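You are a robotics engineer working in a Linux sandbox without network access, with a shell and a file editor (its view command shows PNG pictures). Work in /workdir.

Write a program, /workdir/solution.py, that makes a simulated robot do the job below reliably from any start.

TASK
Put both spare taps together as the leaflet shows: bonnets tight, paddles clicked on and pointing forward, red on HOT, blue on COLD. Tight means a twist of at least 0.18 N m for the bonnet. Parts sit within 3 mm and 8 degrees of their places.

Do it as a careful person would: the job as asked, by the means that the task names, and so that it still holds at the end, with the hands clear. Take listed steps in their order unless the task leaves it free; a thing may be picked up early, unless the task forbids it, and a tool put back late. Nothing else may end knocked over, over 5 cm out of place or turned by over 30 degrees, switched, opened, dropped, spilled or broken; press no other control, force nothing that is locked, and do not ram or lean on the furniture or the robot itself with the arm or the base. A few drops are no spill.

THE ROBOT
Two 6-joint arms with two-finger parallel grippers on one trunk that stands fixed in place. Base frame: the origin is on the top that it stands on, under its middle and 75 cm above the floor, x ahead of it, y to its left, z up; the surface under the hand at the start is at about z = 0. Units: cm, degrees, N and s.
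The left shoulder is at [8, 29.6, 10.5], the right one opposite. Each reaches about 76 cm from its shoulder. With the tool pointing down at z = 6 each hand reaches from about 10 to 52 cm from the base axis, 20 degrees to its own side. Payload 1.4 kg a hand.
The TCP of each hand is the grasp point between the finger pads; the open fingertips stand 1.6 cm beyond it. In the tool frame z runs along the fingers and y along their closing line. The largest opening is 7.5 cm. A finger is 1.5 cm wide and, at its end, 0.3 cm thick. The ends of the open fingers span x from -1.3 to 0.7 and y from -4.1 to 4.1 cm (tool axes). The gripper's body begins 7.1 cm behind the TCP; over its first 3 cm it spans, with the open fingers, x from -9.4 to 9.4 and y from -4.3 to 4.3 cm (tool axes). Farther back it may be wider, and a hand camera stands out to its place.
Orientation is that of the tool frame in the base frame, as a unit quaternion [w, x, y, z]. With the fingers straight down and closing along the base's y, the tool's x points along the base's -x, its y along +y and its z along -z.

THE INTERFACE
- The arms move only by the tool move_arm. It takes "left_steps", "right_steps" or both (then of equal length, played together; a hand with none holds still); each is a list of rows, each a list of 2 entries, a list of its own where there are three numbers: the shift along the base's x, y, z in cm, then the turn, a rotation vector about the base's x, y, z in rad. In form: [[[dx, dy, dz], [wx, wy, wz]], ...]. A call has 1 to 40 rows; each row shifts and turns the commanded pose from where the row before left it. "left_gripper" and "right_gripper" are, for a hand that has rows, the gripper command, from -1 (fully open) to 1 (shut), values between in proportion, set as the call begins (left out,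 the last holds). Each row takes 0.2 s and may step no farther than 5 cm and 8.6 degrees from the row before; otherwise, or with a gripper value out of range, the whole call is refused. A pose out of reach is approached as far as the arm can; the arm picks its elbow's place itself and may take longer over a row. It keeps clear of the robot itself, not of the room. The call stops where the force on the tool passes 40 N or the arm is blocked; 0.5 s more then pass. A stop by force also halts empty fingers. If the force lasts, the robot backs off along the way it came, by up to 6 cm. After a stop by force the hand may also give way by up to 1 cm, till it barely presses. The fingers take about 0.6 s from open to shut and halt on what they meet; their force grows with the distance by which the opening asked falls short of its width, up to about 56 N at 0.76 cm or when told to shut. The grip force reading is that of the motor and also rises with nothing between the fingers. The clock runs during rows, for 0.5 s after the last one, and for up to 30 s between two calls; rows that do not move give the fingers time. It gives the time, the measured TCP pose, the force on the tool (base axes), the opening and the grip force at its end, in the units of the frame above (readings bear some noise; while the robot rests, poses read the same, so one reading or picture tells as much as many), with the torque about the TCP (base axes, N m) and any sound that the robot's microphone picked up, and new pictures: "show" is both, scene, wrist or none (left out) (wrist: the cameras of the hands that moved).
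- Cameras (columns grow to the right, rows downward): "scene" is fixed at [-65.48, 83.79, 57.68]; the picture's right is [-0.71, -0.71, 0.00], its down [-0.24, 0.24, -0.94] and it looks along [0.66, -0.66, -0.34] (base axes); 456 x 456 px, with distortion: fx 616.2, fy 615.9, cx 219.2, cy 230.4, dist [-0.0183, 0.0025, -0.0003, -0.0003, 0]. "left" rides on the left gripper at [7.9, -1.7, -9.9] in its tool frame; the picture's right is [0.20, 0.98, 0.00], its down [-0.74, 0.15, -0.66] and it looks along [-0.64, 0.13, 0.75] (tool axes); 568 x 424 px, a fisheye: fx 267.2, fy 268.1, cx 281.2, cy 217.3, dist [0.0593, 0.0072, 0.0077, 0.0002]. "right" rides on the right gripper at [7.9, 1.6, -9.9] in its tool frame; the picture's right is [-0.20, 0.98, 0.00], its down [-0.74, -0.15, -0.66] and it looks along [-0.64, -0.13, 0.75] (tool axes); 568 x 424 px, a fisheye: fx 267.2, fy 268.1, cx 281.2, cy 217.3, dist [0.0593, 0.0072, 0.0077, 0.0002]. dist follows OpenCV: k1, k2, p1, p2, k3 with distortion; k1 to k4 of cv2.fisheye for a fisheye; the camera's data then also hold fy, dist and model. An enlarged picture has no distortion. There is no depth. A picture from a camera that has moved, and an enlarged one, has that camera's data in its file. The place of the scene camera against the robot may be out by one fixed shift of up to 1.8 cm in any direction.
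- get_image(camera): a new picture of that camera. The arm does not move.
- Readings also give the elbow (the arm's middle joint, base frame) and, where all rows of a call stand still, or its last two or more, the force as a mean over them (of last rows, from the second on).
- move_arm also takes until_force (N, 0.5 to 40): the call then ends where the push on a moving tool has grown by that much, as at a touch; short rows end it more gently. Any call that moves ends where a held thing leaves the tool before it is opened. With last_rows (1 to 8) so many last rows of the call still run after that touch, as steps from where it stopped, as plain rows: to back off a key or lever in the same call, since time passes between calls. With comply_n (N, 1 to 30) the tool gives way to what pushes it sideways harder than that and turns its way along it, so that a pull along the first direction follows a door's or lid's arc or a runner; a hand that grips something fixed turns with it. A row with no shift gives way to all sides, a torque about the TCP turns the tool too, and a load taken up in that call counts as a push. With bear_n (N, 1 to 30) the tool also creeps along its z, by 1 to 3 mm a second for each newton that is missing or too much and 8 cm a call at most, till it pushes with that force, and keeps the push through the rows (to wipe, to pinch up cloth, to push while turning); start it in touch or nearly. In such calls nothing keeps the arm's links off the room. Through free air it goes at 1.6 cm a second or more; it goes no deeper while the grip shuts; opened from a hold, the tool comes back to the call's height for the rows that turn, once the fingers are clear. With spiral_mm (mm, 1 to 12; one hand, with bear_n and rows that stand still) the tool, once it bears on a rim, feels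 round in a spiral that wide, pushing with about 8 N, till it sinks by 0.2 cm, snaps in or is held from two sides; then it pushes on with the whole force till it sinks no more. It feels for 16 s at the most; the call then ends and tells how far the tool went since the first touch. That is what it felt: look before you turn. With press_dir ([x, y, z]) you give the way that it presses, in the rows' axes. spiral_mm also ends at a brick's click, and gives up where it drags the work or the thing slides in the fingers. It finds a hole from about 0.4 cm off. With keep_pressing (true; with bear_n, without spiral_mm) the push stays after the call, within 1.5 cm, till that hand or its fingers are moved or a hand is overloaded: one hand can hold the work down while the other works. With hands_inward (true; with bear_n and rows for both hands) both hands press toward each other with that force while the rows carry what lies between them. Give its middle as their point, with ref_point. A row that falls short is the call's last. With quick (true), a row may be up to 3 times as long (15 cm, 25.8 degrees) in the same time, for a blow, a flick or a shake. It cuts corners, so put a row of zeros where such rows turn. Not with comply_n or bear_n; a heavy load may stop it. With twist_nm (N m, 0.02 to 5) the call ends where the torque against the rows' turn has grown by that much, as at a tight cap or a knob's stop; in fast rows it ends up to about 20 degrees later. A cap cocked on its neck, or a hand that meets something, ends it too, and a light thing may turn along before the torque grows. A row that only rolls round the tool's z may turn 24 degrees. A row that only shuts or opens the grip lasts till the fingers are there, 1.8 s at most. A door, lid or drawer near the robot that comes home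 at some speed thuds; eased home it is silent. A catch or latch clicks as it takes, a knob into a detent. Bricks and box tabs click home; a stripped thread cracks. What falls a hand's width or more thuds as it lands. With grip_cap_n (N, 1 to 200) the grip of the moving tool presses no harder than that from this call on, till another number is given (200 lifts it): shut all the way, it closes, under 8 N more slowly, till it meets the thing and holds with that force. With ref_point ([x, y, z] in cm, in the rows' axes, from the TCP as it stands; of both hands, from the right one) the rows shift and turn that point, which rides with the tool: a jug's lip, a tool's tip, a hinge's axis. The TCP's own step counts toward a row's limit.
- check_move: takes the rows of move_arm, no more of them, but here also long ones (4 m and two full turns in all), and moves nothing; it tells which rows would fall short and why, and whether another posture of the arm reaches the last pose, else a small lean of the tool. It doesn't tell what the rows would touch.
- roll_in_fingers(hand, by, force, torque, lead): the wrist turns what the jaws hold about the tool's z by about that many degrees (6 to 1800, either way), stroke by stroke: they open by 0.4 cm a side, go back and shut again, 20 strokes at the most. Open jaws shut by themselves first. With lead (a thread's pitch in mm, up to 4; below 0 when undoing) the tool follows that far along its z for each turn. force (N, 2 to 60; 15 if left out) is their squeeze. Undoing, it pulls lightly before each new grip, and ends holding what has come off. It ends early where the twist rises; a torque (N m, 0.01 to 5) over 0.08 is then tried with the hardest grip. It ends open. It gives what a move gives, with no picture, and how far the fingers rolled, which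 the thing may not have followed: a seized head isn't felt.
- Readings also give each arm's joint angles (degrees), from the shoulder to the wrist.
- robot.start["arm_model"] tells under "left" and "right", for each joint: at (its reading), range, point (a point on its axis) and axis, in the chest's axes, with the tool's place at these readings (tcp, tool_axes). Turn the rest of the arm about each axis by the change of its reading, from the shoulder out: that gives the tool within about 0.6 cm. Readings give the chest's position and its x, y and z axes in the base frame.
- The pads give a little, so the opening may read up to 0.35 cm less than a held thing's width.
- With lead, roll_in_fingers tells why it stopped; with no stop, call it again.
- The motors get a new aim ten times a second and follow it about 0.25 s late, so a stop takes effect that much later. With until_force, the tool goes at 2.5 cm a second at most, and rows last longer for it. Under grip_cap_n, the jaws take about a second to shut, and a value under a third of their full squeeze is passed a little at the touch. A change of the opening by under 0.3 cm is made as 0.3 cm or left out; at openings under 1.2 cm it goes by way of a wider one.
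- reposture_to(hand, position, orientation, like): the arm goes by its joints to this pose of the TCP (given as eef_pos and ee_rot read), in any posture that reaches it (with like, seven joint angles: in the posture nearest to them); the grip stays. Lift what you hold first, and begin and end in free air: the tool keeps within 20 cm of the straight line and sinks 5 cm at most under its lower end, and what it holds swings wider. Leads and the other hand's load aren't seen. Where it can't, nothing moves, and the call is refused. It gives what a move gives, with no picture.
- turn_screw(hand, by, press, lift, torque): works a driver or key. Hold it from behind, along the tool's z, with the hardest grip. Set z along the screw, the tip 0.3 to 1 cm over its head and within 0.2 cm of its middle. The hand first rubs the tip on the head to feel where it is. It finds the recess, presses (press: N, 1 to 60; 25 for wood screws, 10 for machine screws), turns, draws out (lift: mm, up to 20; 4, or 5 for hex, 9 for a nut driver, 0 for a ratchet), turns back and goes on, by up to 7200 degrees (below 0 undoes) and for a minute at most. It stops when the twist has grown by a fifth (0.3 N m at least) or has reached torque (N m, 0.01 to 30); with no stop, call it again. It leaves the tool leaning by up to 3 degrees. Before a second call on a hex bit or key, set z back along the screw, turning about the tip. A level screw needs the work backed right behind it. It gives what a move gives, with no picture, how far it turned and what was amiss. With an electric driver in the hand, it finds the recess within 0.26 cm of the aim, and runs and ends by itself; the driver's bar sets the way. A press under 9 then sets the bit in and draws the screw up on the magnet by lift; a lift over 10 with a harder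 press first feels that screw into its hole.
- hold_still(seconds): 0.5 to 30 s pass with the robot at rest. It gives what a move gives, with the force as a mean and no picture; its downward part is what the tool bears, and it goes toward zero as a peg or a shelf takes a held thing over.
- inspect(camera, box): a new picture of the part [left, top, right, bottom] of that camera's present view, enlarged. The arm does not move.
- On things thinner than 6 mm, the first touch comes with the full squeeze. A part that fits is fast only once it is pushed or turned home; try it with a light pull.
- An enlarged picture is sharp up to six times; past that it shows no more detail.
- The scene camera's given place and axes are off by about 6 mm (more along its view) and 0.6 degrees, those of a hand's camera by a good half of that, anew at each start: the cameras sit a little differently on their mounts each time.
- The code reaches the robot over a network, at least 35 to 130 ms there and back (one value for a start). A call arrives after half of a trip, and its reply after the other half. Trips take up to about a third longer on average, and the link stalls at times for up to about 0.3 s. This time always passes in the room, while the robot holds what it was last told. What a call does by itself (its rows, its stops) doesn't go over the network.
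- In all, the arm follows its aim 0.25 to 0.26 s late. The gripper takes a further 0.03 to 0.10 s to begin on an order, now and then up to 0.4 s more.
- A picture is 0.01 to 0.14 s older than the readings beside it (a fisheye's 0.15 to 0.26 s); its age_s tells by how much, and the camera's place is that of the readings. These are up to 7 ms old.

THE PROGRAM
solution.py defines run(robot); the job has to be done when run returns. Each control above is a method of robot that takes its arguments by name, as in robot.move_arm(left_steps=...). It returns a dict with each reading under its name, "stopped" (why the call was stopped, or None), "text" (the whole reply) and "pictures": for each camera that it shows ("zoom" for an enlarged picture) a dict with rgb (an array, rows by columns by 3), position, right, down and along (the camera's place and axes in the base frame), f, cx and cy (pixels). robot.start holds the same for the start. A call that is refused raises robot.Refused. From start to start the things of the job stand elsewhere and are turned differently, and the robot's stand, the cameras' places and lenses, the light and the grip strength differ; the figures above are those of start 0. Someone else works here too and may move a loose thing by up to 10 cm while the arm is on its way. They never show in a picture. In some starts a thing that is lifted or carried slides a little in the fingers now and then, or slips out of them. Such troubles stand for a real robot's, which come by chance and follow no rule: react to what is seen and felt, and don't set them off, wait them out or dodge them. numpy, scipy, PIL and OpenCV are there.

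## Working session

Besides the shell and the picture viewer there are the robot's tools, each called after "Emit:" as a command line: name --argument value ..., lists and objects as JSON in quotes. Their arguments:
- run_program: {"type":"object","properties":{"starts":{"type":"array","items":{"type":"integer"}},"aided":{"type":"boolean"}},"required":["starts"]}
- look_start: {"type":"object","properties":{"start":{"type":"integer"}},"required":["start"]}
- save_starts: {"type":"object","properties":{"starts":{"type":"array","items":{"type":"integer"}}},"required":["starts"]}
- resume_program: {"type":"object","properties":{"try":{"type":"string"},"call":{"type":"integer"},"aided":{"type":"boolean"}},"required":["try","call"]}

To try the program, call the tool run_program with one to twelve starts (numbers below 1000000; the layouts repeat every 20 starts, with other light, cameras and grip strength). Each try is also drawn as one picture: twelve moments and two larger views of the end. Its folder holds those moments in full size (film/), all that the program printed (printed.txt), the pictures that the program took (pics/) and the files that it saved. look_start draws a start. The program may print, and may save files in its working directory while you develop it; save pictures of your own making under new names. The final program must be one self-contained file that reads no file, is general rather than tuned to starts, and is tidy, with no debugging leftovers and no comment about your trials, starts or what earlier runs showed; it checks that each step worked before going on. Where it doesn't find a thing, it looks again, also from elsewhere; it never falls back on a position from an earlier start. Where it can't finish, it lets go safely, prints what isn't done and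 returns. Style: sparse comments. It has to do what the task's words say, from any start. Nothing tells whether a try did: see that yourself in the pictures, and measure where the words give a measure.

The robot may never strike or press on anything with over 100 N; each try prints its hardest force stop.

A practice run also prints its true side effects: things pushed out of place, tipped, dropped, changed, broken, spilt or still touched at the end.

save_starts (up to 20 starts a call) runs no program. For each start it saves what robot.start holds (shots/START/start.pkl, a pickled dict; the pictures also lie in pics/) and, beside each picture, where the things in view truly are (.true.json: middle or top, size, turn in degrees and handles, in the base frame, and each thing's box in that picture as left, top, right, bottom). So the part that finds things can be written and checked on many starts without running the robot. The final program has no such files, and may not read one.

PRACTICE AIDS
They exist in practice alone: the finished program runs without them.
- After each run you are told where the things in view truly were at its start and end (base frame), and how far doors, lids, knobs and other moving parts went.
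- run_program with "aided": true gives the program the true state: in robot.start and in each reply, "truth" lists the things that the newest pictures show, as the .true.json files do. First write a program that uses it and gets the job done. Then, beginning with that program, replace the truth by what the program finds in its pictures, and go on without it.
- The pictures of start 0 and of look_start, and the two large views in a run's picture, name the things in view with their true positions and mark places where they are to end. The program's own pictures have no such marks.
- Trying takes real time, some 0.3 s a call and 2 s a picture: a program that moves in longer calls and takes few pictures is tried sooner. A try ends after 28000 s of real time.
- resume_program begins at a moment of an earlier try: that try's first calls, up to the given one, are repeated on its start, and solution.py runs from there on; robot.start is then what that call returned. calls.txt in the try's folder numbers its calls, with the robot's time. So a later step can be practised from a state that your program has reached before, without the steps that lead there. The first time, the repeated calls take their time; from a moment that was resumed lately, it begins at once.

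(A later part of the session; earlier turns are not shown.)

```bash
cd /workdir; cat src/h_job.py
```

```text
# ---------------------------------------------------------------- looking round

FRAMES = ([88, 2, 296, 210], [272, 2, 480, 210])


class Explorer:
    """Moves the arms about, keeps them calibrated, and finds the parts."""

    def __init__(self, robot):
        self.link = Link(robot)
        self.arms = [Arm(self.link, name) for name in ("right", "left")]
        self.calibration = Calibration(self.arms)
        self.scene = Scene(self.calibration)
        self.router = Router(self.scene)
        self.sightings = {arm: 0 for arm in self.arms}
        self.sweeps = 0
        self.lost = None  # where a part that has gone missing was last

    def perch(self, arm, swing, radius=21.0, z=16.0, roll=0):
        """An upright pose, swung by so many degrees toward the other arm."""
        return arm.unpolar(np.r_[-arm.side * swing * DEG, radius, z, roll * DEG, 0, 0, 0])

    def park(self, arm):
        goal = self.perch(arm, -10, z=14.5)
        if norm(arm.pose[:3, 3] - goal[:3, 3]) > 3:
            arm.move(self.router.route(arm, goal, arm.opening))

    def travel(self, arm, goal, opening=None):
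        for other in self.arms:
            if other is not arm:
                self.park(other)
        arm.move(self.router.route(arm, goal, max(arm.opening, opening or 0)), rest=2, opening=opening)

    def learn(self, arm):
        """Corrects the arm's model by a look at the board."""
        self.calibration.forget_nudge(arm)
        view, landmarks = arm.look(), self.scene.landmarks()
        blocks = arm.load
        see = functools.partial(self.calibration.see_board, arm, view, landmarks, blocks)
        if any(self.sightings.values()):
            settled = self.sightings[arm] > 1
            fitted = (settled and see()) or see(swivel(view, landmarks, self.scene.board, 22 if settled else 45, blocks))
        else:
            match, guess = find_labels(view, (28, -5), (12, 35))
            if match < 0.5:
                return False
            self.calibration.place = np.r_[guess[:2, 3], heading(guess[:3, 0])]
            fitted = see(guess)
        self.sightings[arm] += fitted
        self.follow_holder(view, blocks)
        return fitted

    def follow_holder(self, view, blocks):
        """Finds the holder anew if its labels are not where they were."""
        labels, holder = Shape([LABELS]), self.scene.holder
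        agreement = view.agreement(labels, holder, blocks + self.scene.blocks()[1:])
        if len(agreement) > 90 and agreement.mean() < 0.3:
            match, guess = find_labels(view, holder[:2, 3], (12, 12))
            if match > 0.5:
                T = fit([view], labels, guess, [0.5, 0.5, 0.001, 0.001, 0.001, 0.05], (6, 4, 3, 2), blocks)[0]
                self.scene.holder_on_board = inv(self.scene.board) @ T

    def check_camera(self, arm):
        """Finds how the camera sits on the hand, with the table behind the open fingers."""
        for swing in (-10, 10, -25, 25):
            arm.move(arm.arc(arm.pose, self.perch(arm, swing, z=14.5)), rest=2, opening=7.5)
            views = [arm.look()] + [arm.zoom(apply(arm.pose, (0, s * 3.75, 0.3)), 2.4) for s in (1, -1)]
            if self.calibration.see_fingers(arm, views) > 0.4:
                return
        raise Trouble(f"the {arm.name} camera does not show the fingers")

    def find_board(self):
        for arm in self.arms:
            for swing in (45, 20, 65, -5, -25):
                arm.move(arm.arc(arm.pose, self.perch(arm, swing)), rest=2)
                if self.learn(arm):
                    return
            arm.move(arm.arc(arm.pose, self.perch(arm, -10, z=14.5)))
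        raise Trouble("the tap holder is nowhere to be seen")

    def calibrate(self):
        if not any(self.sightings.values()):
            for arm in self.arms:
                self.check_camera(arm)
            self.find_board()
        for arm in self.arms:
            x, y, _ = apply(self.scene.holder, (-3.5, 0, 0))
            point = np.array([x, np.clip(y, arm.base[1] - 26, arm.base[1] + 26), 0])
            for roll in (0, 35, -35, 15, -15, 50, -50):
                goal = self.router.lookout(arm, point, roll * DEG) if self.sightings[arm] < 3 else None
                if goal is not None:
                    self.travel(arm, goal)
                    self.learn(arm)
        self.calibration.fix_board()

    def sweep(self, cells, least):
        """Yields enlarged views till they have covered the cells, as far as the cameras can."""
        options, roll = [], (0, 30, -30, 55, -55)[self.sweeps % 5]
        self.sweeps += 1
        for arm, swing, radius in itertools.product(self.arms, range(-45, 91, 15), (20.5, 28)):
            T = self.perch(arm, swing, radius, 16 if radius < 25 else 14.5, roll)
            if arm.reaches(T) and self.scene.room(arm, T, self.scene.obstacles(), finger_sweep(0.0, 7.5)) > 1:
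                view = arm.view(arm.lens, T)
                uv = view.project(cells)
                shown = ~hidden(cells, view.eye, view.blocks + self.scene.blocks(), 0.4)
                options.append((arm, T, [shown & np.all((uv > np.add(f[:2], 12)) & (uv < np.subtract(f[2:], 12)), 1) for f in FRAMES]))
        unseen, chosen = np.ones(len(cells), bool), []
        while options:
            arm, T, covers = max(options, key=lambda option: (np.any(option[2], 0) & unseen).sum())
            frames = [f for f, cover in zip(FRAMES, covers) if (cover & unseen).sum() >= least]
            if not frames:
                break
            chosen.append((arm, T, frames))
            unseen &= ~np.any(covers, 0)
        chosen.sort(key=lambda c: (-c[0].side, c[0].polar(c[1])[0]))
        for arm, T, frames in chosen:
            self.travel(arm, T, 7.5)
            self.learn(arm)
            for frame in frames:
                yield arm.enlarge(frame)

    def zone(self, beyond=0):
        """Points a little above the board and the table round it."""
        x, y = np.meshgrid(np.arange(-15 - beyond, 13.5, 1.5), np.arange(-33 - beyond, 41 + beyond, 1.5))
        cells = apply(self.scene.board, np.c_[x.ravel(), y.ravel(), np.zeros(x.size)])
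        cells[:, 2] = self.scene.floor(cells) + 0.8
        return cells[~self.scene.on_robot(cells) & ((cells[:, 2] < PLATE_TOP) | (beyond > 0))]

    def survey(self, cells, least, wanted=None, count=0):
        """Maps the parts among the cells, or stops when it knows of so many of a wanted kind."""
        for view in self.sweep(cells, least):
            for thing in sight(view, self.scene, wanted):
                self.scene.enter(thing, close=False)
            if wanted and len(self.scene.likeliest(wanted, count)) == count:
                return

    def glance(self, arm, point):
        """Brings the map up to date round a point below the hand."""
        view = arm.zoom(point, 5.5)
        view.blocks += arm.load
        for thing in sight(view, self.scene):
            if thing.score > thing.kind.least + 0.05:
                self.scene.enter(thing, close=True)

    def relocate(self, arm, thing, reach):
        """Measures a part below the hand anew. One that has gone is struck off the map."""
        seen = relocate(arm.zoom(thing.middle, thing.kind.radius + reach + 0.6), self.scene, thing, reach)
        if seen is None:
            self.scene.things.remove(thing)
            self.lost = thing.middle
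            raise Trouble(f"the {thing.kind.name} is not where it was")
        thing.T = seen.T


# ---------------------------------------------------------------- the job

class Job(Explorer):
    def __init__(self, robot):
        super().__init__(robot)
        self.tight = set()
        self.setbacks = 0

    def lacking(self, kind):
        taps = {"red paddle": ["HOT"], "blue paddle": ["COLD"]}.get(kind.name, TAPS)
        return [name for name in taps if kind not in self.scene.fitted[name]]

    def plan(self, kind, source=None):
        return Plan(self.scene, self.arms, kind, self.lacking(kind), source, self.setbacks)

    def choose(self, things, arm=None):
        plans = [(self.plan(thing.kind, thing), thing) for thing in things]
        try:
            return simplest(lambda relays: [plan.pickup(arm, thing, relays) for plan, thing in plans])
        except Trouble:
            for thing in things:
                thing.misses += 2
            raise

    def take(self, kind):
        """Picks up the part of a kind that is easiest to get onto a tap."""
        _, arm, G, _, _, thing = self.choose(self.scene.likeliest(kind, len(self.lacking(kind))))
        self.travel(arm, shifted(G, HOVER * UP), kind.gape)
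        self.learn(arm)
        self.glance(arm, thing.middle)
        near = [t for t in self.scene.things if t.kind is kind and norm(t.middle - thing.middle) < 0.8 + kind.radius / 2]
        if not near:
            raise Trouble(f"what looked like a {kind.name} is something else")
        thing = near[0]
        self.relocate(arm, thing, 0.5)
        _, _, G, held, _, _ = self.choose([thing], arm)
        if np.abs(gap(arm.pose, shifted(G, HOVER * UP)) * [1, 1, 1, 8, 8, 8]).max() > 1:
            self.travel(arm, shifted(G, HOVER * UP))
            self.learn(arm)
        grasp = inv(thing.T) @ G
        thing.misses += 1
        arm.move(between(arm.pose, shifted(G, 3.2 * UP)) + [shifted(G, 2 * UP)])
        self.relocate(arm, thing, 0.4)
        self.grasp(arm, thing.T @ grasp, held)
        self.scene.things.remove(thing)
        self.lift(arm)

    def reach_down(self, arm, G, kind):
        """Lowers the open fingers round a part and shuts them. Gives how the tool then stands off its aim."""
        if arm.lower([shifted(G, 1.3 * UP), G], 5) > 0.45:
            raise Trouble(f"something is in the way of the fingers at the {kind.name}")
        arm.settle(G, 0.12)
        miss = gap(arm.pose, G)
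        arm.close(kind.force)
        if not arm.grips(kind):
            raise Trouble(f"the fingers missed the {kind.name}")
        return miss

    def grasp(self, arm, G, held):
        dx, _, dz = self.reach_down(arm, G, held.kind)[:3]
        arm.held = Thing(held.kind, shifted(held.T, (dx, 0, dz)))

    def lift(self, arm):
        find_held(arm.eye_load(), arm, lifted=False)
        arm.rise(HOVER)

    def put_down(self, step):
        arm, kind, T = step.arm, step.held.kind, step.G @ step.held.T
        spot = self.scene.grounded(apply(T, kind.middle))
        self.travel(arm, shifted(step.G, HOVER * UP))
        self.learn(arm)
        self.glance(arm, spot)
        if any(norm((t.middle - spot)[:2]) < t.kind.radius / 2 + kind.radius + 0.5 for t in self.scene.things):
            raise Trouble(f"the place for the {kind.name} is taken")
        find_held(arm.eye_load(), arm, lifted=True)
        G = T @ inv(arm.held.T)
        if not arm.grips(kind) or arm.lower([shifted(G, 3 * UP), shifted(G, 0.8 * UP), shifted(G, -0.15 * UP)], 3) > 1.5:
            raise Trouble(f"the {kind.name} could not be put down")
        arm.open(kind.gape)
        if abs(T[2, 2]) > 0.9 and kind.round:
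            T = kind.resting(align(T[:3, 2], UP * T[2, 2]) @ T[:3, :3], spot)
        self.scene.enter(Thing(kind, T, evidence=200), close=True)
        arm.rise(HOVER)

    def sight_tap(self, arm, name, tap):
        """Measures the held part and the tap below it in one view. Gives the tap's pose."""
        kind = arm.held.kind
        low, high = apply(tap, 5.8 * UP), apply(arm.pose @ arm.held.T, kind.middle * [1, 1, 2])
        view = arm.zoom((low + high) / 2, 0.36 * norm(high - low) + 1.6)
        if not (arm.grips(kind) and find_held(view, arm, lifted=True)):
            arm.held.misses += 2
            raise Trouble(f"the {kind.name} does not sit in the fingers as it should")
        tap = find_tap(view, self.scene, name, shifted(tap, -tap[2, 3] * UP), arm.load)
        if tap is None:
            raise Trouble(f"the {name} tap is not to be seen")
        return tap

    def insert(self, step):
        """Brings the held part over its tap, by sight, lowers it till it is guided, and lets go."""
        arm, kind, name = step.arm, step.held.kind, step.tap
        turned = (inv(self.scene.tap(name)) @ step.G @ step.held.T)[:3, :3]
        # A hand's camera is least sure of depth, so further tries go a little nearer and farther.
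        aside = (0, 0.15, -0.15)[arm.held.misses % 3] * tool_turn(yaw_of(step.G))[:, 0]

        def over(height):
            return shifted(tap @ pose(turned, height * UP) @ inv(arm.held.T), aside)

        def guided():
            T = inv(tap) @ arm.pose @ arm.held.T
            return T[2, 3] < kind.release + 0.35 and angle(T[:3, 2], UP) < 10 * DEG

        tap = self.scene.tap(name)
        start = over(kind.entry + 0.7)
        self.travel(arm, arm.headroom(start, 1.2) if kind.round else shifted(start, 3.0 * arm.side * start[:3, 1]))
        self.learn(arm)
        tap = self.sight_tap(arm, name, self.scene.tap(name))
        arm.move(arm.line(over(kind.entry + 0.45)) + [over(kind.aim)])
        arm.settle(over(kind.aim))
        for tolerance in (0.055, 0.07, 0.085, 0.1) if kind.round else ():
            tap = self.sight_tap(arm, name, tap)
            miss = gap(over(kind.aim) @ arm.held.T, arm.pose @ arm.held.T)
            if norm(miss[:2]) < tolerance and norm(miss[3:5]) < 2 * DEG:
                break
            arm.move(arm.line(over(kind.aim)))
        goal = over(kind.release - 0.2)
        arm.lower([over(kind.aim - 0.25), shifted(goal, max(0, RIM + 0.15 - apply(goal, FINGERTIP)[:, 2].min()) * UP)])
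        for _ in range(2):
            if kind.firm and not guided():
                arm.play([], rest=3, bear_n=8, spiral_mm=3.5, press_dir=[0, 0, -1])
        find_held(arm.eye_load(), arm, lifted=True, blocks=self.scene.mouth(name, tap))
        if not guided():
            arm.held.misses += 1
            raise Trouble(f"the {kind.name} did not go onto the {name} tap")
        if not kind.round:
            self.click(arm)
        self.lost = tap[:3, 3]
        arm.open(kind.gape)
        arm.rise(max(2.5, kind.entry + 0.7 - kind.release))
        if not self.check_tap(arm, kind, name):
            raise Trouble(f"the {kind.name} is not on the {name} tap")

    def click(self, arm):
        """Presses a paddle till it snaps on, and tries it with a light pull."""
        for force in (20, 30):
            heard = arm.move([shifted(arm.pose, -d * UP) for d in np.arange(0.3, 2.2, 0.3)], rest=0, until_force=force).get("heard")
            low = arm.pose
            arm.move([shifted(low, d * UP) for d in np.arange(0.2, 1.3, 0.2)], rest=0, until_force=10)
            if arm.pose[2, 3] < low[2, 3] + 0.6 and ("snap" in str(heard) or force > 20):
                return
        arm.held.misses += 1
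        raise Trouble("the paddle did not click on")

    def check_tap(self, arm, kind, name):
        """Looks for a part on the tap below the hand. Books it if it sits well, else takes it off again."""
        tap = self.scene.tap(name)
        view = arm.zoom(apply(tap, (-kind.middle[0], 0, 7.8 + (not kind.round))), kind.radius + 1.4)
        found = find_tap(view, self.scene, name, tap, placed(self.scene.seat(kind, name, kind.release), kind.shape.solids))
        tap = found if found is not None and kind.round else tap
        seen = find_on_tap(view, self.scene, kind, name, tap)
        if seen is None:
            return False
        self.lost = None
        if (inv(tap) @ seen.T)[2, 3] < kind.release + 0.4 and angle(seen.T[:3, 2], UP) < 10 * DEG:
            self.scene.fitted[name].append(kind)
            return True
        R = tool_turn(yaw_of(arm.pose))
        G = pose(R, apply(seen.T, kind.grips[0] * UP) - 1.15 * R[:, 2])
        G = shifted(G, max(0, RIM + 0.15 - apply(G, FINGERTIP)[:, 2].min()) * UP)
        self.lost = tap[:3, 3]
        self.grasp(arm, G, Thing(kind, pose(align(R.T @ seen.T[:3, 2], R.T @ seen.T[:3, 2] * [1, 0, 1])) @ inv(G) @ seen.T))
        self.lost, arm.held.misses = None, 3
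        self.lift(arm)
        return True

    def visit(self, name, kind, roll=0.0):
        """Brings the nearer hand over a tap, opened for a kind of part. Gives its arm."""
        foot = self.scene.tap(name)[:3, 3]
        arm = min(self.arms, key=lambda arm: norm(foot - arm.base))
        self.travel(arm, arm.headroom(pose(tool_turn(heading(foot - arm.base) + roll), foot + 10.5 * UP), 2.0), kind.gape)
        self.learn(arm)
        return arm

    def screw(self, name):
        """Turns a bonnet down its thread, stroke by stroke, and tightens it."""
        kind = KINDS["bonnet"]
        arm = self.visit(name, kind, 100 * DEG)
        swing = heading(self.scene.tap(name)[:3, 3] - arm.base)

        def measure():
            return find_bonnet(arm.zoom(apply(tap, 7.4 * UP), 2.9), self.scene, name, tap)

        def grasp(roll):
            return pose(tool_turn(swing + roll * DEG), apply(tap, (height + 2.6) * UP))

        def stroke(degrees, step, sink=0.0):
            n = int(abs(degrees) / step) + 1
            return [shifted(about(tap, -degrees * t * DEG * UP) @ arm.pose, -sink * t * UP) for t in np.arange(1, n + 1) / n]

        tap = self.scene.tap(name)
        tap, height = measure()
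        arm.lower([shifted(grasp(100), 1.8 * UP), grasp(100)], 6)
        for _ in range(9):
            tap, height = measure()
            arm.settle(grasp(100), 0.08)
            arm.close(kind.force)
            if not arm.grips(kind):
                raise Trouble(f"the fingers missed the {name} bonnet")
            if height > 6.62:
                stopped = arm.move(stroke(200, 7), rest=0, bear_n=6, twist_nm=0.25)["stopped"]
            else:
                stopped = arm.move(stroke(200, 7, 0.16), rest=0, twist_nm=0.15)["stopped"]
            arm.open(kind.gape)
            arm.move(arm.arc(arm.pose, grasp(40 if stopped else 100)))
            if stopped:
                break
        else:
            raise Trouble(f"the {name} bonnet does not run home")
        tap, height = measure()
        arm.settle(grasp(40), 0.08)
        arm.close(45)
        if height > kind.seat + 0.2:
            arm.move(stroke(-60, 7))
            raise Trouble(f"the {name} bonnet binds above its seat")
        stops = [bool(arm.move(stroke(45, 2.5), rest=0, twist_nm=0.45)["stopped"]) for _ in range(2)]
        arm.open(kind.gape)
        arm.rise(3.5)
        if not all(stops):
            raise Trouble(f"the {name} bonnet is not tight yet")
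        self.tight.add(name)

    def search(self, kind):
        """Looks for a missing part round where it was last; if none is left on the map, all over."""
        taps, cells = self.lacking(kind), self.zone(9)
        lost, self.lost = self.lost, None
        if len(self.scene.likeliest(kind, 2)) >= len(taps):
            return
        if lost is not None:
            for name in taps:
                if norm((self.scene.tap(name)[:3, 3] - lost)[:2]) < 4 and self.check_tap(self.visit(name, kind), kind, name):
                    return
            self.survey(cells[norm((cells - lost)[:, :2]) < 15], 5, kind, len(taps))
        if not self.scene.likeliest(kind, 1):
            self.survey(cells, 4, kind, 1)
        if not self.scene.likeliest(kind, 1):
            if not any(self.check_tap(self.visit(name, kind), kind, name) for name in taps):
                for thing in self.scene.things:
                    thing.misses = 0
                raise Trouble(f"no {kind.name} is to be had")

    def fit(self, kind):
        """Gets one more part of a kind onto a tap."""
        lacking = self.lacking(kind)
        for _ in range(14):
            arm = next((arm for arm in self.arms if arm.held), None)
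            if arm:
                plan = self.plan(kind)
                step = simplest(lambda relays: [plan.onward(arm, arm.held, relays if arm.held.misses < 3 and relays < 3 else -1)])
                (self.insert if step.tap else self.put_down)(step)
            elif self.lost is not None or not self.scene.likeliest(kind, 1):
                self.search(kind)
            else:
                self.take(kind)
            if self.lacking(kind) != lacking:
                return
        raise Trouble(f"the {kind.name} does not get to a tap")

    def recover(self):
        """Frees the hands after a step went wrong. A part that is still held stays so."""
        for arm in self.arms:
            if arm.held:
                arm.play([], rest=5)
                if not arm.grips(arm.held.kind):
                    self.lost, arm.held = arm.pose[:3, 3], None
            if arm.shut and not arm.held:
                arm.open(arm.opening + 1.3)
            if arm.pose[2, 3] < 12:
                arm.play(arm.rows(arm.line(arm.headroom(arm.pose, HOVER))))

    def insist(self, action, *arguments):
        for self.setbacks in range(12):
            try:
                if self.setbacks:
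                    self.recover()
                return action(*arguments)
            except Trouble as trouble:
                print(f"{trouble}; trying again")
        raise Trouble("too many setbacks")

    def assemble(self):
        self.insist(self.calibrate)
        self.insist(self.survey, self.zone(), 8)
        for kind in KINDS.values():
            while self.lacking(kind):
                self.insist(self.fit, kind)
                for name in TAPS:
                    if KINDS["bonnet"] in self.scene.fitted[name] and name not in self.tight:
                        self.insist(self.screw, name)

    def leave(self):
        """Puts down whatever is still held and takes the hands away."""
        self.recover()
        for arm in self.arms:
            if arm.held:
                plan = Plan(self.scene, self.arms, arm.held.kind, TAPS, setbacks=self.setbacks)
                self.put_down(simplest(lambda relays: [plan.putdown(arm, arm.held, -1)]))
            self.park(arm)

    def undone(self):
        missing = [f"{kind.name} on {name}" for kind in KINDS.values() for name in self.lacking(kind)]
        return missing + [f"bonnet tight on {name}" for name in TAPS if name not in self.tight]


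def run(robot):
    job = Job(robot)
    for stage in (job.assemble, functools.partial(job.insist, job.leave)):
        try:
            stage()
        except Trouble as trouble:
            print(f"giving up: {trouble}")
    print("not done: " + ", ".join(job.undone()) if job.undone() else "both taps are put together")
```

```bash
cd /workdir; cat src/a_geom.py src/b_shapes.py
```

```text
"""Puts the two spare taps together: cups, stems, springs, bonnets, paddles. Units: cm, N, rad."""
import collections
import functools
import itertools

import cv2
import numpy as np
from scipy.spatial import ConvexHull, cKDTree
from scipy.spatial.transform import Rotation

DEG = np.pi / 180
UP = np.array([0.0, 0.0, 1.0])
DOWN = np.diag([-1.0, 1.0, -1.0])
SIDE = {"left": 1, "right": -1}


class Trouble(Exception):
    """A step did not work; it may be tried again."""


# ---------------------------------------------------------------- geometry

def norm(v):
    return np.linalg.norm(v, axis=-1)


def unit(v):
    v = np.asarray(v, float)
    return v / np.maximum(norm(v), 1e-12)[..., None]


def wrap(a):
    return (a + np.pi) % (2 * np.pi) - np.pi


def turn(w):
    return cv2.Rodrigues(np.array(w, float))[0]


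def rotvec(R):
    return Rotation.from_matrix(R).as_rotvec()


def pose(R=None, p=(0, 0, 0)):
    T = np.eye(4)
    if R is not None:
        T[:3, :3] = R
    T[:3, 3] = p
    return T


def inv(T):
    return pose(T[:3, :3].T, -T[:3, :3].T @ T[:3, 3])


def apply(T, P):
    return np.asarray(P, float) @ T[:3, :3].T + T[:3, 3]


def shifted(T, d):
    return pose(T[:3, :3], T[:3, 3] + d)


def nudged(T, x):
    return T @ pose(turn(x[3:]), x[:3])


def gap(A, B):
    """The x for which nudged(A, x) is B."""
    D = inv(A) @ B
    return np.r_[D[:3, 3], rotvec(D[:3, :3])]


def carried(lever, doubt):
    """The covariance of a nudge to a pose, from the doubt in one to a frame that stands at lever within it."""
    R, p = lever[:3, :3], lever[:3, 3]
    carry = np.block([[R, np.cross(p, R.T).T], [np.zeros((3, 3)), R]])
    return carry @ np.diag(np.square(doubt)) @ carry.T


def about(frame, w):
    """The motion that turns by w in a frame's axes, about its origin."""
    return frame @ pose(turn(w)) @ inv(frame)


def between(start, goal):
    """Poses along the straight way to a goal."""
    d, w = goal[:3, 3] - start[:3, 3], rotvec(goal[:3, :3] @ start[:3, :3].T)
    n = int(max(norm(d) / 1.5, norm(w) / (6 * DEG))) + 1
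    return [pose(turn(w * t) @ start[:3, :3], start[:3, 3] + d * t) for t in np.arange(1, n + 1) / n]


def heading(v):
    return np.arctan2(v[1], v[0])


def angle(a, b):
    return np.arccos(np.clip(unit(a) @ unit(b), -1, 1))


def align(a, b):
    """The smallest rotation that takes direction a to b."""
    return turn(unit(np.cross(a, b)) * angle(a, b))


def hull(points):
    """A convex solid as rows of face planes."""
    return np.unique(np.round(ConvexHull(points).equations, 6), axis=0)


def box(x0, x1, y0, y1, z0, z1):
    return hull(list(itertools.product((x0, x1), (y0, y1), (z0, z1))))


def cylinder(r, z0, z1, x=0.0, y=0.0):
    a = np.arange(20) * np.pi / 10
    wall = np.c_[np.cos(a), np.sin(a), 0 * a, -r * 0.99 - x * np.cos(a) - y * np.sin(a)]
    return np.vstack([wall, [0, 0, 1, -z1], [0, 0, -1, z0]])


def placed(T, solids):
    back = inv(T)
    return [s @ back for s in solids]


def clearance(points, solids):
    return min(((points @ s[:, :3].T + s[:, 3]).max(1).min() for s in solids), default=99.0)


def crossings(points, eye, solids, grow):
    """For each solid, grown by a margin, which points have it between them and the eye."""
    planes, firsts = np.vstack(solids), np.cumsum([0] + [len(s) for s in solids[:-1]])
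    a = planes[:, :3] @ points.T + planes[:, 3:] - grow
    b = (planes[:, :3] @ eye + planes[:, 3] - grow)[:, None]
    t = a / np.where(np.abs(a - b) < 1e-9, 1e-9, a - b)
    enter, leave = np.where(b <= a, t, 0).clip(0), np.where(b > a, t, 1).clip(None, 1)
    if len(solids) == 1:
        return (enter.max(0) < leave.min(0))[None]
    return np.maximum.reduceat(enter, firsts) < np.minimum.reduceat(leave, firsts)


def hidden(points, eye, solids, grow):
    out = np.zeros(len(points), bool)
    if len(solids) > 3 and len(points):
        middle = points.mean(0)
        solids = itertools.compress(solids, crossings(middle[None], eye, solids, grow + norm(points - middle).max())[:, 0])
    for solid in solids:
        out |= crossings(points, eye, [solid], grow)[0]
    return out

# ---------------------------------------------------------------- shapes
# An edge sample is a row of point, tangent and kind. The side that is lighter, redder or bluer
# lies to the left of the tangent. A TEXTURE sample has a sure direction but no sure place.

LIGHT, RED, BLUE, ANY, TEXTURE = range(5)


def line(a, b, n, kind=ANY):
    a, b = np.array(a, float), np.array(b, float)
    t = 0.04 + 0.92 * (np.arange(n) + 0.5) / n
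    return np.c_[a + t[:, None] * (b - a), np.tile(unit(b - a), (n, 1)), np.full(n, kind)]


def chain(corners, step, kind=ANY):
    corners = np.array(corners, float)
    return np.vstack([line(a, b, int(norm(b - a) / step) + 1, kind) for a, b in zip(corners, corners[1:])])


def rectangle(x0, x1, y0, y1, z, step, kind):
    return chain([(x0, y0, z), (x1, y0, z), (x1, y1, z), (x0, y1, z), (x0, y0, z)], step, kind)


def ring(r, z, step=0.12, kind=ANY, way=1):
    n = int(2 * np.pi * r / step)
    a = np.arange(n) * 2 * np.pi / n
    c, s = np.cos(a), np.sin(a)
    return np.c_[r * c, r * s, z + 0 * a, -way * s, way * c, 0 * a, np.full(n, kind)]


def moved(T, edges):
    return np.c_[apply(T, edges[:, :3]), edges[:, 3:6] @ T[:3, :3].T, edges[:, 6]]


class Shape:
    """Fixed edges, round walls (radius, foot, top) about z, and further solids."""
    wiry, blur = False, 1.5

    def __init__(self, edges, walls=(), solids=()):
        self.fixed = np.vstack(edges)
        self.walls = walls
        self.solids = [cylinder(*w) for w in walls] + list(solids)

    def edges(self, eye):
        found = [self.fixed]
        far = np.hypot(eye[0], eye[1])
        for r, z0, z1 in self.walls:
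            if far > 1.5 * r:
                for a in heading(eye) + np.array([1, -1]) * np.arccos(r / far):
                    x, y = r * np.cos(a), r * np.sin(a)
                    found.append(chain([(x, y, z0), (x, y, z1)], 0.12))
        found = np.vstack(found)
        return found[~hidden(found[:, :3], eye, self.solids, -0.025)]


class Coil(Shape):
    """Wire wound about z: a texture on its outside, and on its inside where that shows through an end."""
    wiry, blur = True, 1.0

    def __init__(self, outer, inner, length):
        turns = np.linspace(0.1, length - 0.08, 8)
        super().__init__([ring(outer, z, 0.12, ANY if z in turns[[0, -1]] else TEXTURE) for z in turns]
                         + [ring(inner + 0.04, z) for z in (0.02, length)], [(outer, turns[0], turns[-1])])
        self.lining, self.inner, self.length = np.vstack([ring(inner, z, 0.12, TEXTURE) for z in turns]), inner, length

    def edges(self, eye):
        sight = eye - self.lining[:, :3]
        exits = self.lining[:, :3] + sight * ((np.clip(eye[2], 0, self.length) - self.lining[:, 2]) / sight[:, 2])[:, None]
        return np.vstack([super().edges(eye), self.lining[norm(exits[:, :2]) < self.inner - 0.03]])


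class Squeezed(Shape):
    """A soft shape, narrowed along its y."""

    def __init__(self, shape, share):
        self.shape, self.scale = shape, np.array([1, min(share, 1), 1])

    def edges(self, eye):
        found = self.shape.edges(eye / self.scale)
        return np.c_[found[:, :3] * self.scale, unit(found[:, 3:6] * self.scale), found[:, 6]]


class Landmarks(Shape):
    """The board's outline and some marks on it, sampled evenly as seen from the eye."""

    def edges(self, eye):
        outline = BOARD.copy()
        outline[((eye - outline[:, :3]) * np.cross(UP, outline[:, 3:6])).sum(1) > 0, 2] = 0.05
        found = np.vstack([outline, self.fixed])
        sight = found[:, :3] - eye
        span = MARK_STEP * norm(np.cross(found[:, 3:6], unit(sight))) / norm(sight)
        found = found[np.diff(np.floor(np.cumsum(span) / 0.022), prepend=0) > 0]
        return found[~hidden(found[:, :3], eye, self.solids, -0.025)]


def round_shape(rings, walls):
    return Shape([ring(*r) for r in rings], walls)


BOARD_TOP, PLATE_TOP = 0.5, 1.6
RIM = 7.12
TAPS = {"HOT": np.array([-0.215, 5.0, 0]), "COLD": np.array([-0.215, -5.0, 0])}
HOLDER_SOLIDS = [box(-5, 5, -10, 10, 0, PLATE_TOP - 0.08), box(2.9, 3.8, -8.5, 8.5, 0, 5.85)] + [
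    solid for x, y, _ in TAPS.values()
    for solid in (cylinder(1.35, 4.2, RIM, x, y), cylinder(1.65, 5.75, 6.05, x, y),
                  cylinder(0.55, 2.6, 4.2, x, y), box(x, 3, y - 0.7, y + 0.7, 4.2, 5.6))]
TAP_WALL = [solid for a in np.arange(12) * np.pi / 6 for solid in placed(pose(turn(a * UP)), [box(1.05, 1.3, -0.35, 0.35, 4.2, 7.05)])]
MARK_STEP = 0.2
LABELS = np.vstack([rectangle(-4.595, -2.765, 2.19, 7.795, PLATE_TOP, MARK_STEP, RED),
                    rectangle(-4.595, -2.765, -7.795, -2.19, PLATE_TOP, MARK_STEP, BLUE)])
BOARD = rectangle(-12.445, 12.47, 28.915, -28.915, 0.4, MARK_STEP, LIGHT)
TAG = rectangle(-12.075, -10.85, -6.0, 6.0, BOARD_TOP, MARK_STEP, LIGHT)

FINGER = np.array([(0.70, 0.30, 1.35), (0.74, 0.757, -1.31), (0.78, 2.22, -4.85),
                   (0.65, 0.0, 1.45), (-0.58, -0.035, 1.26), (-4.31, 0.15, -3.06)])
FINGER_PARTS = [
    [(0.66, 0, 1.55), (0.68, 0.28, 1.55), (-0.56, 0, 1.55), (-0.56, 0.28, 1.55),
     (0.74, 0.03, -1.3), (0.74, 0.76, -1.3), (-2.85, 0.08, -1.3), (-2.85, 0.6, -1.3)],
    [(0.74, 0.03, -1.3), (0.74, 0.76, -1.3), (-2.85, 0.08, -1.3), (-2.85, 0.6, -1.3),
     (0.78, 0.2, -4.85), (0.78, 2.22, -4.85), (-6.2, 0.2, -4.85), (-6.2, 1.2, -4.85)],
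    [(0.8, 0.2, -4.85), (0.8, 2.3, -4.85), (-6.2, 0.2, -4.0), (-9.4, 0.2, -4.85), (-9.4, 0.8, -4.85),
     (0.8, 0.2, -7.1), (0.8, 2.3, -7.1), (-9.4, 0.2, -6), (-9.4, 0.8, -6)]]
FINGER_SOLIDS = {s: [hull(np.array(p) * [1, s, 1]) for p in FINGER_PARTS] for s in (1, -1)}
PALM = box(-9.4, 1.1, -4.5, 4.5, -10, -5.8)


def hand_solids(opening):
    return [PALM] + [solid for s in (1, -1) for solid in placed(pose(p=(0, s * opening / 2, 0)), FINGER_SOLIDS[s])]


def finger_outline(opening):
    """The outline of the open fingers as the hand's own camera sees it."""
    found = []
    for s in (1, -1):
        tip, kink, root, pad, heel, back = (FINGER + [0, opening / 2, 0]) * [1, s, 1]
        for corners in ((tip, kink, root), (back, heel, pad)):
            found.append(chain(corners[::s], 0.12, LIGHT))
        found.append(line(*[pad + [0, s * 0.02, 0], pad + [0, s * 0.08, 0]][::s], 4, LIGHT))
    return Shape(found)


def paddle_shape():
    top = np.array([(0.6, -0.6, 1.38), (2.6, -1.7, 1.0), (4.99, -1.385, 0.43),
                    (4.99, 1.385, 0.43), (2.6, 1.7, 1.0), (0.6, 0.6, 1.38)])
    low = top - 0.37 * UP
    edges = [ring(0.9, 0.108), ring(0.9, 1.5), ring(0.8, 1.6), chain(top, 0.14), chain(low, 0.14), chain(top[[1, 4]], 0.2)]
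    return Shape(edges, [(0.9, 0.108, 1.5)], [hull(np.vstack([top[i], low[i]])) for i in ([0, 1, 4, 5], [1, 2, 3, 4])])


CUP = round_shape([(0.955, 0.143), (0.955, 0.54), (0.955, 1.907), (0.905, 1.966), (0.62, 1.966), (0.497, 1.84)],
                  [(0.955, 0.143, 1.84)])
STEM = round_shape([(0.85, 1.09), (0.85, 1.337), (0.3, 4.29), (0.2, 4.395), (0.46, 0.03)],
                   [(0.85, 1.09, 1.337), (0.3, 1.337, 4.29), (0.46, 0.03, 1.09)])
SPRING = Coil(0.595, 0.46, 1.42)
BONNET = round_shape([(1.38, 0.02), (1.69, 0.02), (1.695, 2.55), (1.645, 2.61), (0.373, 2.575)], [(1.69, 0.02, 2.55)])
PADDLE = paddle_shape()
TAP = round_shape([(0.991, 7.0), (1.114, RIM), (1.296, RIM), (1.348, 7.07), (1.544, 5.926), (1.597, 5.876),
                   (1.597, 5.675), (1.346, 4.234)], [(1.348, 5.926, 7.0), (1.597, 5.675, 5.876), (1.346, 4.234, 5.675)])
SOCKET = round_shape([(1.0, 0.0), (1.0, 0.82), (0.5, 0.82)], [(1.0, 0.0, 0.82)])
PEG = round_shape([(0.3, 0.0), (0.3, 0.6)], [(0.3, 0.0, 0.6)])
```

```bash
cd /workdir; cat src/c_vision.py src/e_scene.py
```

```text
# ---------------------------------------------------------------- vision

def chroma(rgb):
    grey = rgb.mean(-1, keepdims=True)
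    return (rgb - grey) / (grey + 15)


class View:
    """A picture, its lens, the camera's pose T, and the solids that block its sight."""

    def __init__(self, picture, T, blocks=()):
        self.rgb = np.ascontiguousarray(picture["rgb"])
        self.size = np.array(self.rgb.shape[1::-1])
        self.f = np.array([picture["f"], picture.get("fy", picture["f"])])
        self.c = np.array([picture["cx"], picture["cy"]])
        self.fisheye = picture.get("model") == "fisheye"
        self.k = np.array(picture.get("dist", np.zeros(4)), float)
        self.T = T
        self.blocks = list(blocks)
        self.known = np.float32(0)  # the grain of edges that are explained already
        self.cache = {}

    @property
    def eye(self):
        return self.T[:3, 3]

    def bend(self, t):
        k, s = self.k, t * t
        if self.fisheye:
            return 1 + s * (k[0] + s * (k[1] + s * (k[2] + s * k[3])))
        return 1 + s * (k[0] + s * k[1])

    def project(self, P):
        V = (np.asarray(P, float) - self.eye) @ self.T[:3, :3]
        r = np.hypot(V[..., 0], V[..., 1]) + 1e-9
        t = np.arctan2(r, V[..., 2]).clip(0, 1.5)
        if not self.fisheye:
            t = np.tan(t)
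        return V[..., :2] * (t * self.bend(t) / r)[..., None] * self.f + self.c

    def ray(self, uv):
        m = (np.asarray(uv, float) - self.c) / self.f
        t = r = norm(m) + 1e-9
        for _ in range(10):
            t = r / self.bend(t)
        if not self.fisheye:
            t = np.arctan(t)
        return np.concatenate([m * (np.sin(t) / r)[..., None], np.cos(t)[..., None]], -1) @ self.T[:3, :3].T

    def on_plane(self, uv, z):
        d = self.ray(uv)
        return self.eye + d * ((z - self.eye[2]) / np.minimum(d[..., 2], -1e-3))[..., None]

    def inside(self, uv, margin=4):
        ok = np.all((uv > margin) & (uv < self.size - 1 - margin), -1)
        return ok & (norm(uv - self.c) < 1.13 * self.f[0] - margin) if self.fisheye else ok

    def scale(self, P):
        """Pixels per cm at a point."""
        side = unit(np.cross(P - self.eye, self.T[:3, 1])) * 0.1
        return 10 * norm(self.project(P + side) - self.project(P))

    def smooth(self, sigma):
        if sigma not in self.cache:
            self.cache[sigma] = cv2.GaussianBlur(self.rgb.astype(np.float32), (0, 0), sigma)
        return self.cache[sigma]

    def sample(self, uv, sigma, image=None):
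        uv = np.asarray(uv, np.float32)
        flat = uv.reshape(-1, uv.shape[-2], 2)
        image = self.smooth(sigma) if image is None else image
        got = cv2.remap(image, flat, None, cv2.INTER_LINEAR, borderMode=cv2.BORDER_REPLICATE)
        return got.reshape(uv.shape[:-1] + (-1,))

    def grain(self, sigma, fine=False):
        """Edge direction as a double angle, of length near 1 on an edge and near 0 elsewhere; or that of fine lines."""
        if (sigma, fine) not in self.cache:
            image = self.smooth(sigma) - self.smooth(2.5 * sigma) if fine else self.smooth(sigma)
            gx, gy = (cv2.Sobel(image, -1, i, 1 - i, scale=0.125) for i in (1, 0))
            xx, yy, xy = (gx * gx).mean(2), (gy * gy).mean(2), (gx * gy).mean(2)
            floor = 6 * np.median(xx + yy) + (0.7 / sigma) ** 2
            if fine:
                xx, yy, xy = (cv2.GaussianBlur(c, (0, 0), 1.5 * sigma) for c in (xx, yy, xy))
            grain = np.dstack([xx - yy, 2 * xy]) / (xx + yy + floor)[..., None]
            self.cache[sigma, fine] = grain - self.known * (grain * self.known).sum(2, keepdims=True).clip(0)
        return self.cache[sigma, fine]

    def outline(self, shape, T, blocks=()):
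        """The edge samples of a shape at pose T that this picture shows, with pixels and normals."""
        edges = shape.edges(apply(inv(T), self.eye))
        world = moved(T, edges)
        uv = self.project(world[:, :3])
        t = unit(self.project(world[:, :3] + 0.01 * world[:, 3:6]) - uv)
        ok = self.inside(uv)
        ok[ok] = ~hidden(world[ok, :3], self.eye, self.blocks + list(blocks), 0.06)
        return edges[ok], uv[ok], np.c_[t[ok, 1], -t[ok, 0]]

    def snap(self, kinds, uv, n, reach):
        """Offsets along the normals to the nearest good edges, and where there is one."""
        s = np.arange(-reach - 1.5, reach + 1.51, 0.5)
        along = uv[:, None] + s[:, None] * n[:, None]
        t = (n[:, ::-1] * [1, -1])[:, None] * (1 if self.fisheye else 2)
        rgb = sum(self.sample(along + k * t, 0.7 if self.fisheye else 0.9) for k in (-1, 0, 1)) / 3
        d = (rgb[:, 3:] - rgb[:, :-3]) / 1.5
        mixes = np.array([[1 / 3, 1 / 3, 1 / 3], [1, -0.5, -0.5], [-0.5, -0.5, 1], [0, 0, 0], [0, 0, 0]])
        g = np.where((kinds == ANY)[:, None], norm(d) / 3 ** 0.5, np.einsum("isc,ic->is", d, mixes[kinds.astype(int)]))
        s = s[1:-2] + 0.25
        peak = (g[:, 1:-1] >= g[:, 2:]) & (g[:, 1:-1] > g[:, :-2]) & (g[:, 1:-1] > 1.3)
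        merit = peak * np.sqrt(g[:, 1:-1].clip(0)) * np.exp(-0.5 * (s[1:-1] / (0.6 * reach)) ** 2)
        i, rows = merit.argmax(1) + 1, np.arange(len(uv))
        a, b, c = g[rows, i - 1], g[rows, i], g[rows, i + 1]
        return s[i] + 0.25 * (a - c) / np.minimum(a - 2 * b + c, -1e-6), peak.any(1)

    def agreement(self, shape, T, blocks=(), sigma=1.0):
        """For each edge sample of a shape, how well the picture follows it: up to 1."""
        _, uv, n = self.outline(shape, T, blocks)
        if len(uv) < 12:
            return np.zeros(1)
        grain = self.sample(uv, sigma, self.grain(sigma, shape.wiry))
        return grain[:, 0] * (n[:, 0] ** 2 - n[:, 1] ** 2) + grain[:, 1] * 2 * n[:, 0] * n[:, 1]

    def support(self, shape, T, blocks=(), sigma=1.0):
        return float(self.agreement(shape, T, blocks, sigma).mean())

    def tint(self, shape, T, blocks=()):
        """The median colour within a shape's outline, less its brightness."""
        uv = self.outline(shape, T, blocks)[1]
        pairs = np.random.default_rng(0).integers(len(uv), size=(2, 150))
        return np.median(chroma(self.sample(uv[pairs].mean(0), 1.5)), 0)

    def slide(self, shape, T, reach, blocks=(), sigma=1.5):
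        """The best shift in the picture, up to reach pixels, of a shape's outline, and its support."""
        _, uv, n = self.outline(shape, T, blocks)
        if len(uv) < 12:
            return np.zeros(2), 0.0
        reach, step = int(reach), max(1, int(sigma))
        key = (sigma, shape.wiry, reach)
        if key not in self.cache:
            self.cache[key] = [np.pad(c, reach) for c in cv2.split(self.grain(sigma, shape.wiry))]
        cos, sin = self.cache[key]
        skip = len(uv) // 160 + 1
        total = 0
        for (u, v), (a, b) in zip(np.round(uv[::skip]).astype(int), n[::skip].astype(np.float32)):
            cut = np.s_[v:v + 2 * reach + 1:step, u:u + 2 * reach + 1:step]
            total = total + cos[cut] * (a * a - b * b) + sin[cut] * (2 * a * b)
        v, u = np.unravel_index(total.argmax(), total.shape)
        return np.array([u, v]) * step - reach, float(total.max() / len(uv[::skip]))


def fit(views, shape, T, spread, reaches, blocks=(), prior=None):
    """Draws a shape onto the edges in the views. spread is the doubt in the prior pose, in the shape's axes.

    Gives the pose and the information matrix of the edges.
    """
    prior = T if prior is None else prior
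    weight = np.diag(1 / np.square(spread)) if np.ndim(spread) == 1 else np.linalg.inv(spread)
    info = np.zeros((6, 6))
    for reach in reaches:
        pairs = []
        for view in views:
            edges, uv, n = view.outline(shape, T, blocks)
            if len(uv) > 5:
                d, ok = view.snap(edges[:, 6], uv, n, reach)
                pairs.append((view, edges[ok, :3], (uv + d[:, None] * n)[ok], n[ok]))
        if not pairs:
            break

        def misses(at):
            return np.concatenate([((v.project(apply(at, P)) - uv) * n).sum(1) for v, P, uv, n in pairs])

        base = misses(T)
        J = np.array([misses(nudged(T, d * 1e-4)) - base for d in np.eye(6)]).T / 1e-4
        x, off = np.zeros(6), gap(prior, T)
        noise = 0.8 if views[0].fisheye else 2.0
        for _ in range(6):
            w = 1 / (1 + ((base + J @ x) / max(noise / 2.5, reach / 4)) ** 2) / noise ** 2
            info = J.T @ (w[:, None] * J)
            x = -np.linalg.solve(info + weight, J.T @ (w * base) + weight @ off)
        T = nudged(T, x)
    return T, info


def swivel(view, shape, T, reach, blocks=()):
    """Turns a shape about the eye, by up to reach pixels, to where it meets the picture's edges best."""
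    eye, axis = pose(p=view.eye), view.T[:3, 2]
    tries = [about(eye, a * axis) @ T for a in np.arange(-6, 6.1, 1.5) * DEG]
    (shift, _), T = max(((view.slide(shape, t, reach, blocks, 2.0), t) for t in tries), key=lambda pair: pair[0][1])
    uv = view.outline(shape, T, blocks)[1]
    if len(uv) < 12:
        return T
    R = Rotation.align_vectors(view.ray(uv + shift), view.ray(uv))[0].as_matrix()
    return eye @ pose(R) @ inv(eye) @ T


def find_labels(view, centre, span):
    """Looks for the HOT and COLD labels round a place. Gives their match (up to 1) and the holder's pose."""
    step = 0.25
    xs, ys = (np.arange(c - s, c + s, step) for c, s in zip(centre, np.add(span, 11)))
    points = np.dstack([*np.meshgrid(xs, ys, indexing="ij"), np.full((len(xs), len(ys)), PLATE_TOP)])
    uv = view.project(points)
    rgb = view.sample(uv, 0.7) * view.inside(uv)[..., None]
    tint = chroma(rgb)
    red, blue = (np.clip((c - 0.05) / 0.25, 0, 1).astype(np.float32) for c in (tint[..., 0], tint[..., 2] - 0.12))
    a, b = np.meshgrid(*[np.arange(-11, 11, step)] * 2, indexing="ij")
    best = (0.0, None)
    for yaw in np.arange(-30, 31, 3) * DEG:
        x, y = np.cos(yaw) * a + np.sin(yaw) * b, np.cos(yaw) * b - np.sin(yaw) * a
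        matches = []
        for image, s in ((red, 1), (blue, -1)):
            out = np.maximum(np.abs(x + 3.67) - 0.92, np.abs(y - 5 * s) - 2.8)
            core, rim = out < 0, (out > 0.3) & (out < 1.2)
            matches.append(cv2.matchTemplate(image, (core / core.sum() - rim / rim.sum()).astype(np.float32), cv2.TM_CCORR))
        match = np.sqrt(matches[0].clip(0) * matches[1].clip(0))
        if match.max() > best[0]:
            i, j = np.unravel_index(match.argmax(), match.shape)
            best = (float(match.max()), pose(turn(yaw * UP), (xs[i] + 11, ys[j] + 11, 0)))
    return best


# ---------------------------------------------------------------- the scene

def skin(walls):
    """Points all over round walls."""
    return np.vstack([ring(r, z, 0.3)[:, :3] for r, z0, z1 in walls for z in np.linspace(z0, z1, int((z1 - z0) / 0.6) + 2)])


class Kind:
    """A sort of thing. leans are those of its axis in the ways that it can rest; it rights itself from topple.

    The fingers hold it, width apart and with force, at the first of grips when it stands and at the second when it lies.
    Going onto a tap, its foot passes the heights entry, aim (for the last look), release, and seat (where it ends).
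    """

    def __init__(self, name, shape, tint, leans=(0,), topple=18, width=0.0, force=0, grips=(0, 0), heights=(0,) * 4):
        self.name, self.shape, self.tint = name, shape, tint
        self.leans, self.topple = np.array(leans) * DEG, topple * DEG
        self.width, self.force, self.grips = width, force, grips
        self.entry, self.aim, self.release, self.seat = heights
        self.round, self.firm = shape is not PADDLE, shape not in (CUP, SPRING)
        edges = shape.fixed[:, :3]
        self.height = edges[:, 2].max()
        self.middle = (edges.min(0) + edges.max(0)) / 2
        self.radius = norm(edges - self.middle).max()
        self.skin = np.vstack([skin(shape.walls), edges[::3], (0, 0, 0)])
        self.least = 0.26 if shape.wiry else 0.55
        self.gape = max(2.2, width + 1.3)

    def resting(self, R, point):
        """Its pose, turned by R, with its middle over a point and its lowest spot at that point's height."""
        return pose(R, point - np.r_[(R @ self.middle)[:2], (self.skin @ R[2]).min()])

    def postures(self, leans, step=15 * DEG):
        for lean in leans:
            standing = self.round and abs(np.sin(lean)) < 0.1
            span = np.pi if self.name == "spring" else 2 * np.pi
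            for yaw in [0.0] if standing else np.arange(0, span - 0.01, step):
                yield turn(yaw * UP) @ turn([0, lean, 0])


KINDS = {kind.name: kind for kind in (
    Kind("seal cup", CUP, "orange", (0, 90, 180), 18, 1.9, 4, (1.6, 1.15), (RIM, 7.5, 6.3, 4.7)),
    Kind("valve stem", STEM, "plain", (0, 100.6), 6, 0.6, 15, (3.15, 3.0), (RIM, 7.4, 5.55, 5.55)),
    Kind("spring", SPRING, "plain", (0, 90), 18, 1.2, 8, (1.0, 1.0), (9.95, 10.3, 7.15, 6.87)),
    Kind("bonnet", BONNET, "plain", (0, 90, 180), 18, 3.35, 25, (1.35, 1.4), (9.95, 8.4, 6.8, 6.02)),
    Kind("red paddle", PADDLE, "red", (0, 164.4), 18, 1.8, 50, (0.72, 0.8), (9.95, 10.3, 8.8, 8.7)),
    Kind("blue paddle", PADDLE, "blue", (0, 164.4), 18, 1.8, 50, (0.72, 0.8), (9.95, 10.3, 8.8, 8.7)))}
STUDS = [(kind, pose(p=(-7.47, s * y, BOARD_TOP))) for s in (1, -1)
         for kind, y in ((Kind("socket", SOCKET, "green"), 19.45), (Kind("peg", PEG, "green"), 24.95))]


class Thing:
    """score is how well its edges met a picture's on average; evidence also counts how many did, trust all sightings."""

    def __init__(self, kind, T, score=1.0, evidence=0.0):
        self.kind, self.T, self.score, self.evidence = kind, T, score, evidence
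        self.trust, self.misses = evidence, 0

    @property
    def middle(self):
        return apply(self.T, self.kind.middle)

    @property
    def solids(self):
        return placed(self.T, self.kind.shape.solids)


def strongest(things):
    return max(filter(None, things), key=lambda thing: thing.evidence, default=None)


HOLDER_SKIN = np.vstack(
    [rectangle(-5, 5, -10, 10, z, 0.5, ANY)[:, :3] for z in (1.0, PLATE_TOP)]
    + [rectangle(2.9, 3.8, -8.5, 8.5, z, 0.5, ANY)[:, :3] for z in np.linspace(2.5, 5.85, 5)]
    + [at + np.vstack([skin([(1.35, 4.2, RIM), (1.65, 5.75, 6.05), (0.55, 2.6, 4.2)]),
                       rectangle(1.3, 3, -0.7, 0.7, 5.6, 0.4, ANY)[:, :3]]) for at in TAPS.values()])
BOARD_SKIN = rectangle(-12.5, 12.5, -28.95, 28.95, BOARD_TOP, 0.35, ANY)[:, :3]
CAMERA = np.array([(7.9 - 0.65 * a + 0.76 * b, y, -9.95 + 0.76 * a + 0.65 * b)
                   for a in (1.0, -2.6) for b in (1.4, -1.4) for y in (3.3, -3.3)])
STALK = np.array(list(itertools.product((-7.5, 0), (-2.9, 2.9), (-10, -15))))
PALM_CORNERS = np.array(list(itertools.product((-9.4, 1.1), (-4.5, 4.5), (-10, -4.85))))
BODY = [PALM, hull(CAMERA), hull(np.vstack([STALK, CAMERA[4:]]))]
# Behind the board and beside it stand things that the arms must keep off (board's axes).
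FAR_LIMIT, SIDE_LIMIT = 14.7, -62.0


@functools.cache
def finger_sweep(narrow, wide):
    return [hull(np.vstack([(np.array(p) + [0, o / 2, 0]) * [1, s, 1] for o in (narrow, wide)]))
            for p in FINGER_PARTS for s in (1, -1)]


class Scene:
    """What is known to stand on the table."""

    def __init__(self, calibration):
        self.calibration = calibration
        self.holder_on_board = np.eye(4)
        self.things = []
        self.fitted = {name: [] for name in TAPS}

    @property
    def board(self):
        return self.calibration.board

    @property
    def holder(self):
        return self.board @ self.holder_on_board

    def tap(self, name):
        return self.holder @ pose(p=TAPS[name])

    def on_robot(self, points):
        """Which points of the table lie under the trunk or the arms' feet."""
        x, y = points[..., 0], np.abs(points[..., 1])
        return (x < 6.5) | ((x < 10.8) & (np.abs(y - 30) < 11))

    def seat(self, kind, name, height=None):
        return self.tap(name) @ pose(turn(np.pi * UP), (0, 0, kind.seat if height is None else height))

    def built(self):
        return [Thing(kind, self.seat(kind, name)) for name in TAPS for kind in self.fitted[name]]

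    def enter(self, thing, close):
        """Adds a sighting. It replaces what was thought to be there if it is from close by or clearer."""
        twins = [t for t in self.things if norm(t.middle - thing.middle) < (0.8 + t.kind.radius / 2 if t.kind is thing.kind else 1.0)]
        best = thing if close else strongest([thing, *twins])
        same = [t for t in (thing, *twins) if t.kind is best.kind]
        best.trust, best.misses = sum(t.trust for t in same), max(t.misses for t in same)
        self.things = [t for t in self.things if t not in twins] + [best]

    def likeliest(self, kind, count):
        things = [t for t in self.things if t.kind is kind and t.misses < 3]
        return sorted(things, key=lambda t: -t.trust / (1 + t.misses))[:count]

    def studs(self):
        return [Thing(kind, self.board @ T) for kind, T in STUDS]

    def landmarks(self):
        return Landmarks([TAG, moved(self.holder_on_board, LABELS)], solids=placed(self.holder_on_board, HOLDER_SOLIDS[1:]))

    def blocks(self):
        """The holder and what is fitted to it, as solids."""
        return placed(self.holder, HOLDER_SOLIDS) + [s for thing in self.built() for s in thing.solids]

    def mouth(self, name, tap):
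        """A tap's open body and what is fitted to it, as solids."""
        parts = [placed(shifted(tap, kind.seat * UP), kind.shape.solids) for kind in self.fitted[name]]
        return sum(parts, placed(tap, TAP_WALL))

    def obstacles(self, skip=None):
        things = [t for t in self.things + self.built() + self.studs() if t is not skip]
        fixed = [apply(self.holder, HOLDER_SKIN), apply(self.board, BOARD_SKIN)]
        return np.vstack(fixed + [apply(t.T, t.kind.skin) for t in things])

    def floor(self, points, grow=0.0):
        on_board = np.all(np.abs(apply(inv(self.board), points)[..., :2]) < np.add((12.5, 28.95), grow), -1)
        on_holder = np.all(np.abs(apply(inv(self.holder), points)[..., :2]) < np.add((5, 10), grow), -1)
        return np.where(on_holder, PLATE_TOP, BOARD_TOP * on_board)

    def grounded(self, point):
        return np.r_[point[:2], self.floor(point)]

    def room(self, arm, T, points, fingers, load=()):
        """The least clearance of a hand at T, and of its load, from the points, the floor and the limits."""
        wrist = apply(T, WRIST)
        across = unit(np.cross(UP, wrist - arm.base))
        motor = wrist + 9.3 * unit(np.cross(T[:3, 2], across))
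        corners = np.vstack([apply(T, np.vstack([PALM_CORNERS, CAMERA])),
                             [motor + 3 * d for d in (across, -across, T[:3, 2], -T[:3, 2])]])
        local = apply(inv(self.board), corners)
        bounds = min(FAR_LIMIT - local[:, 0].max(), local[:, 1].min() - SIDE_LIMIT,
                     (corners[:, 2] - self.floor(corners, 0.5)).min() - 0.3)
        near = apply(inv(T), points)
        near = near[(np.abs(near[:, 1]) < 7) & (np.abs(near[:, 0]) < 13) & (near[:, 2] < 8)]
        if not len(near):
            return min(bounds, 2.0)
        return min(bounds, 2.0, clearance(near, [*fingers, *load]), clearance(near, BODY) - 0.4)
```

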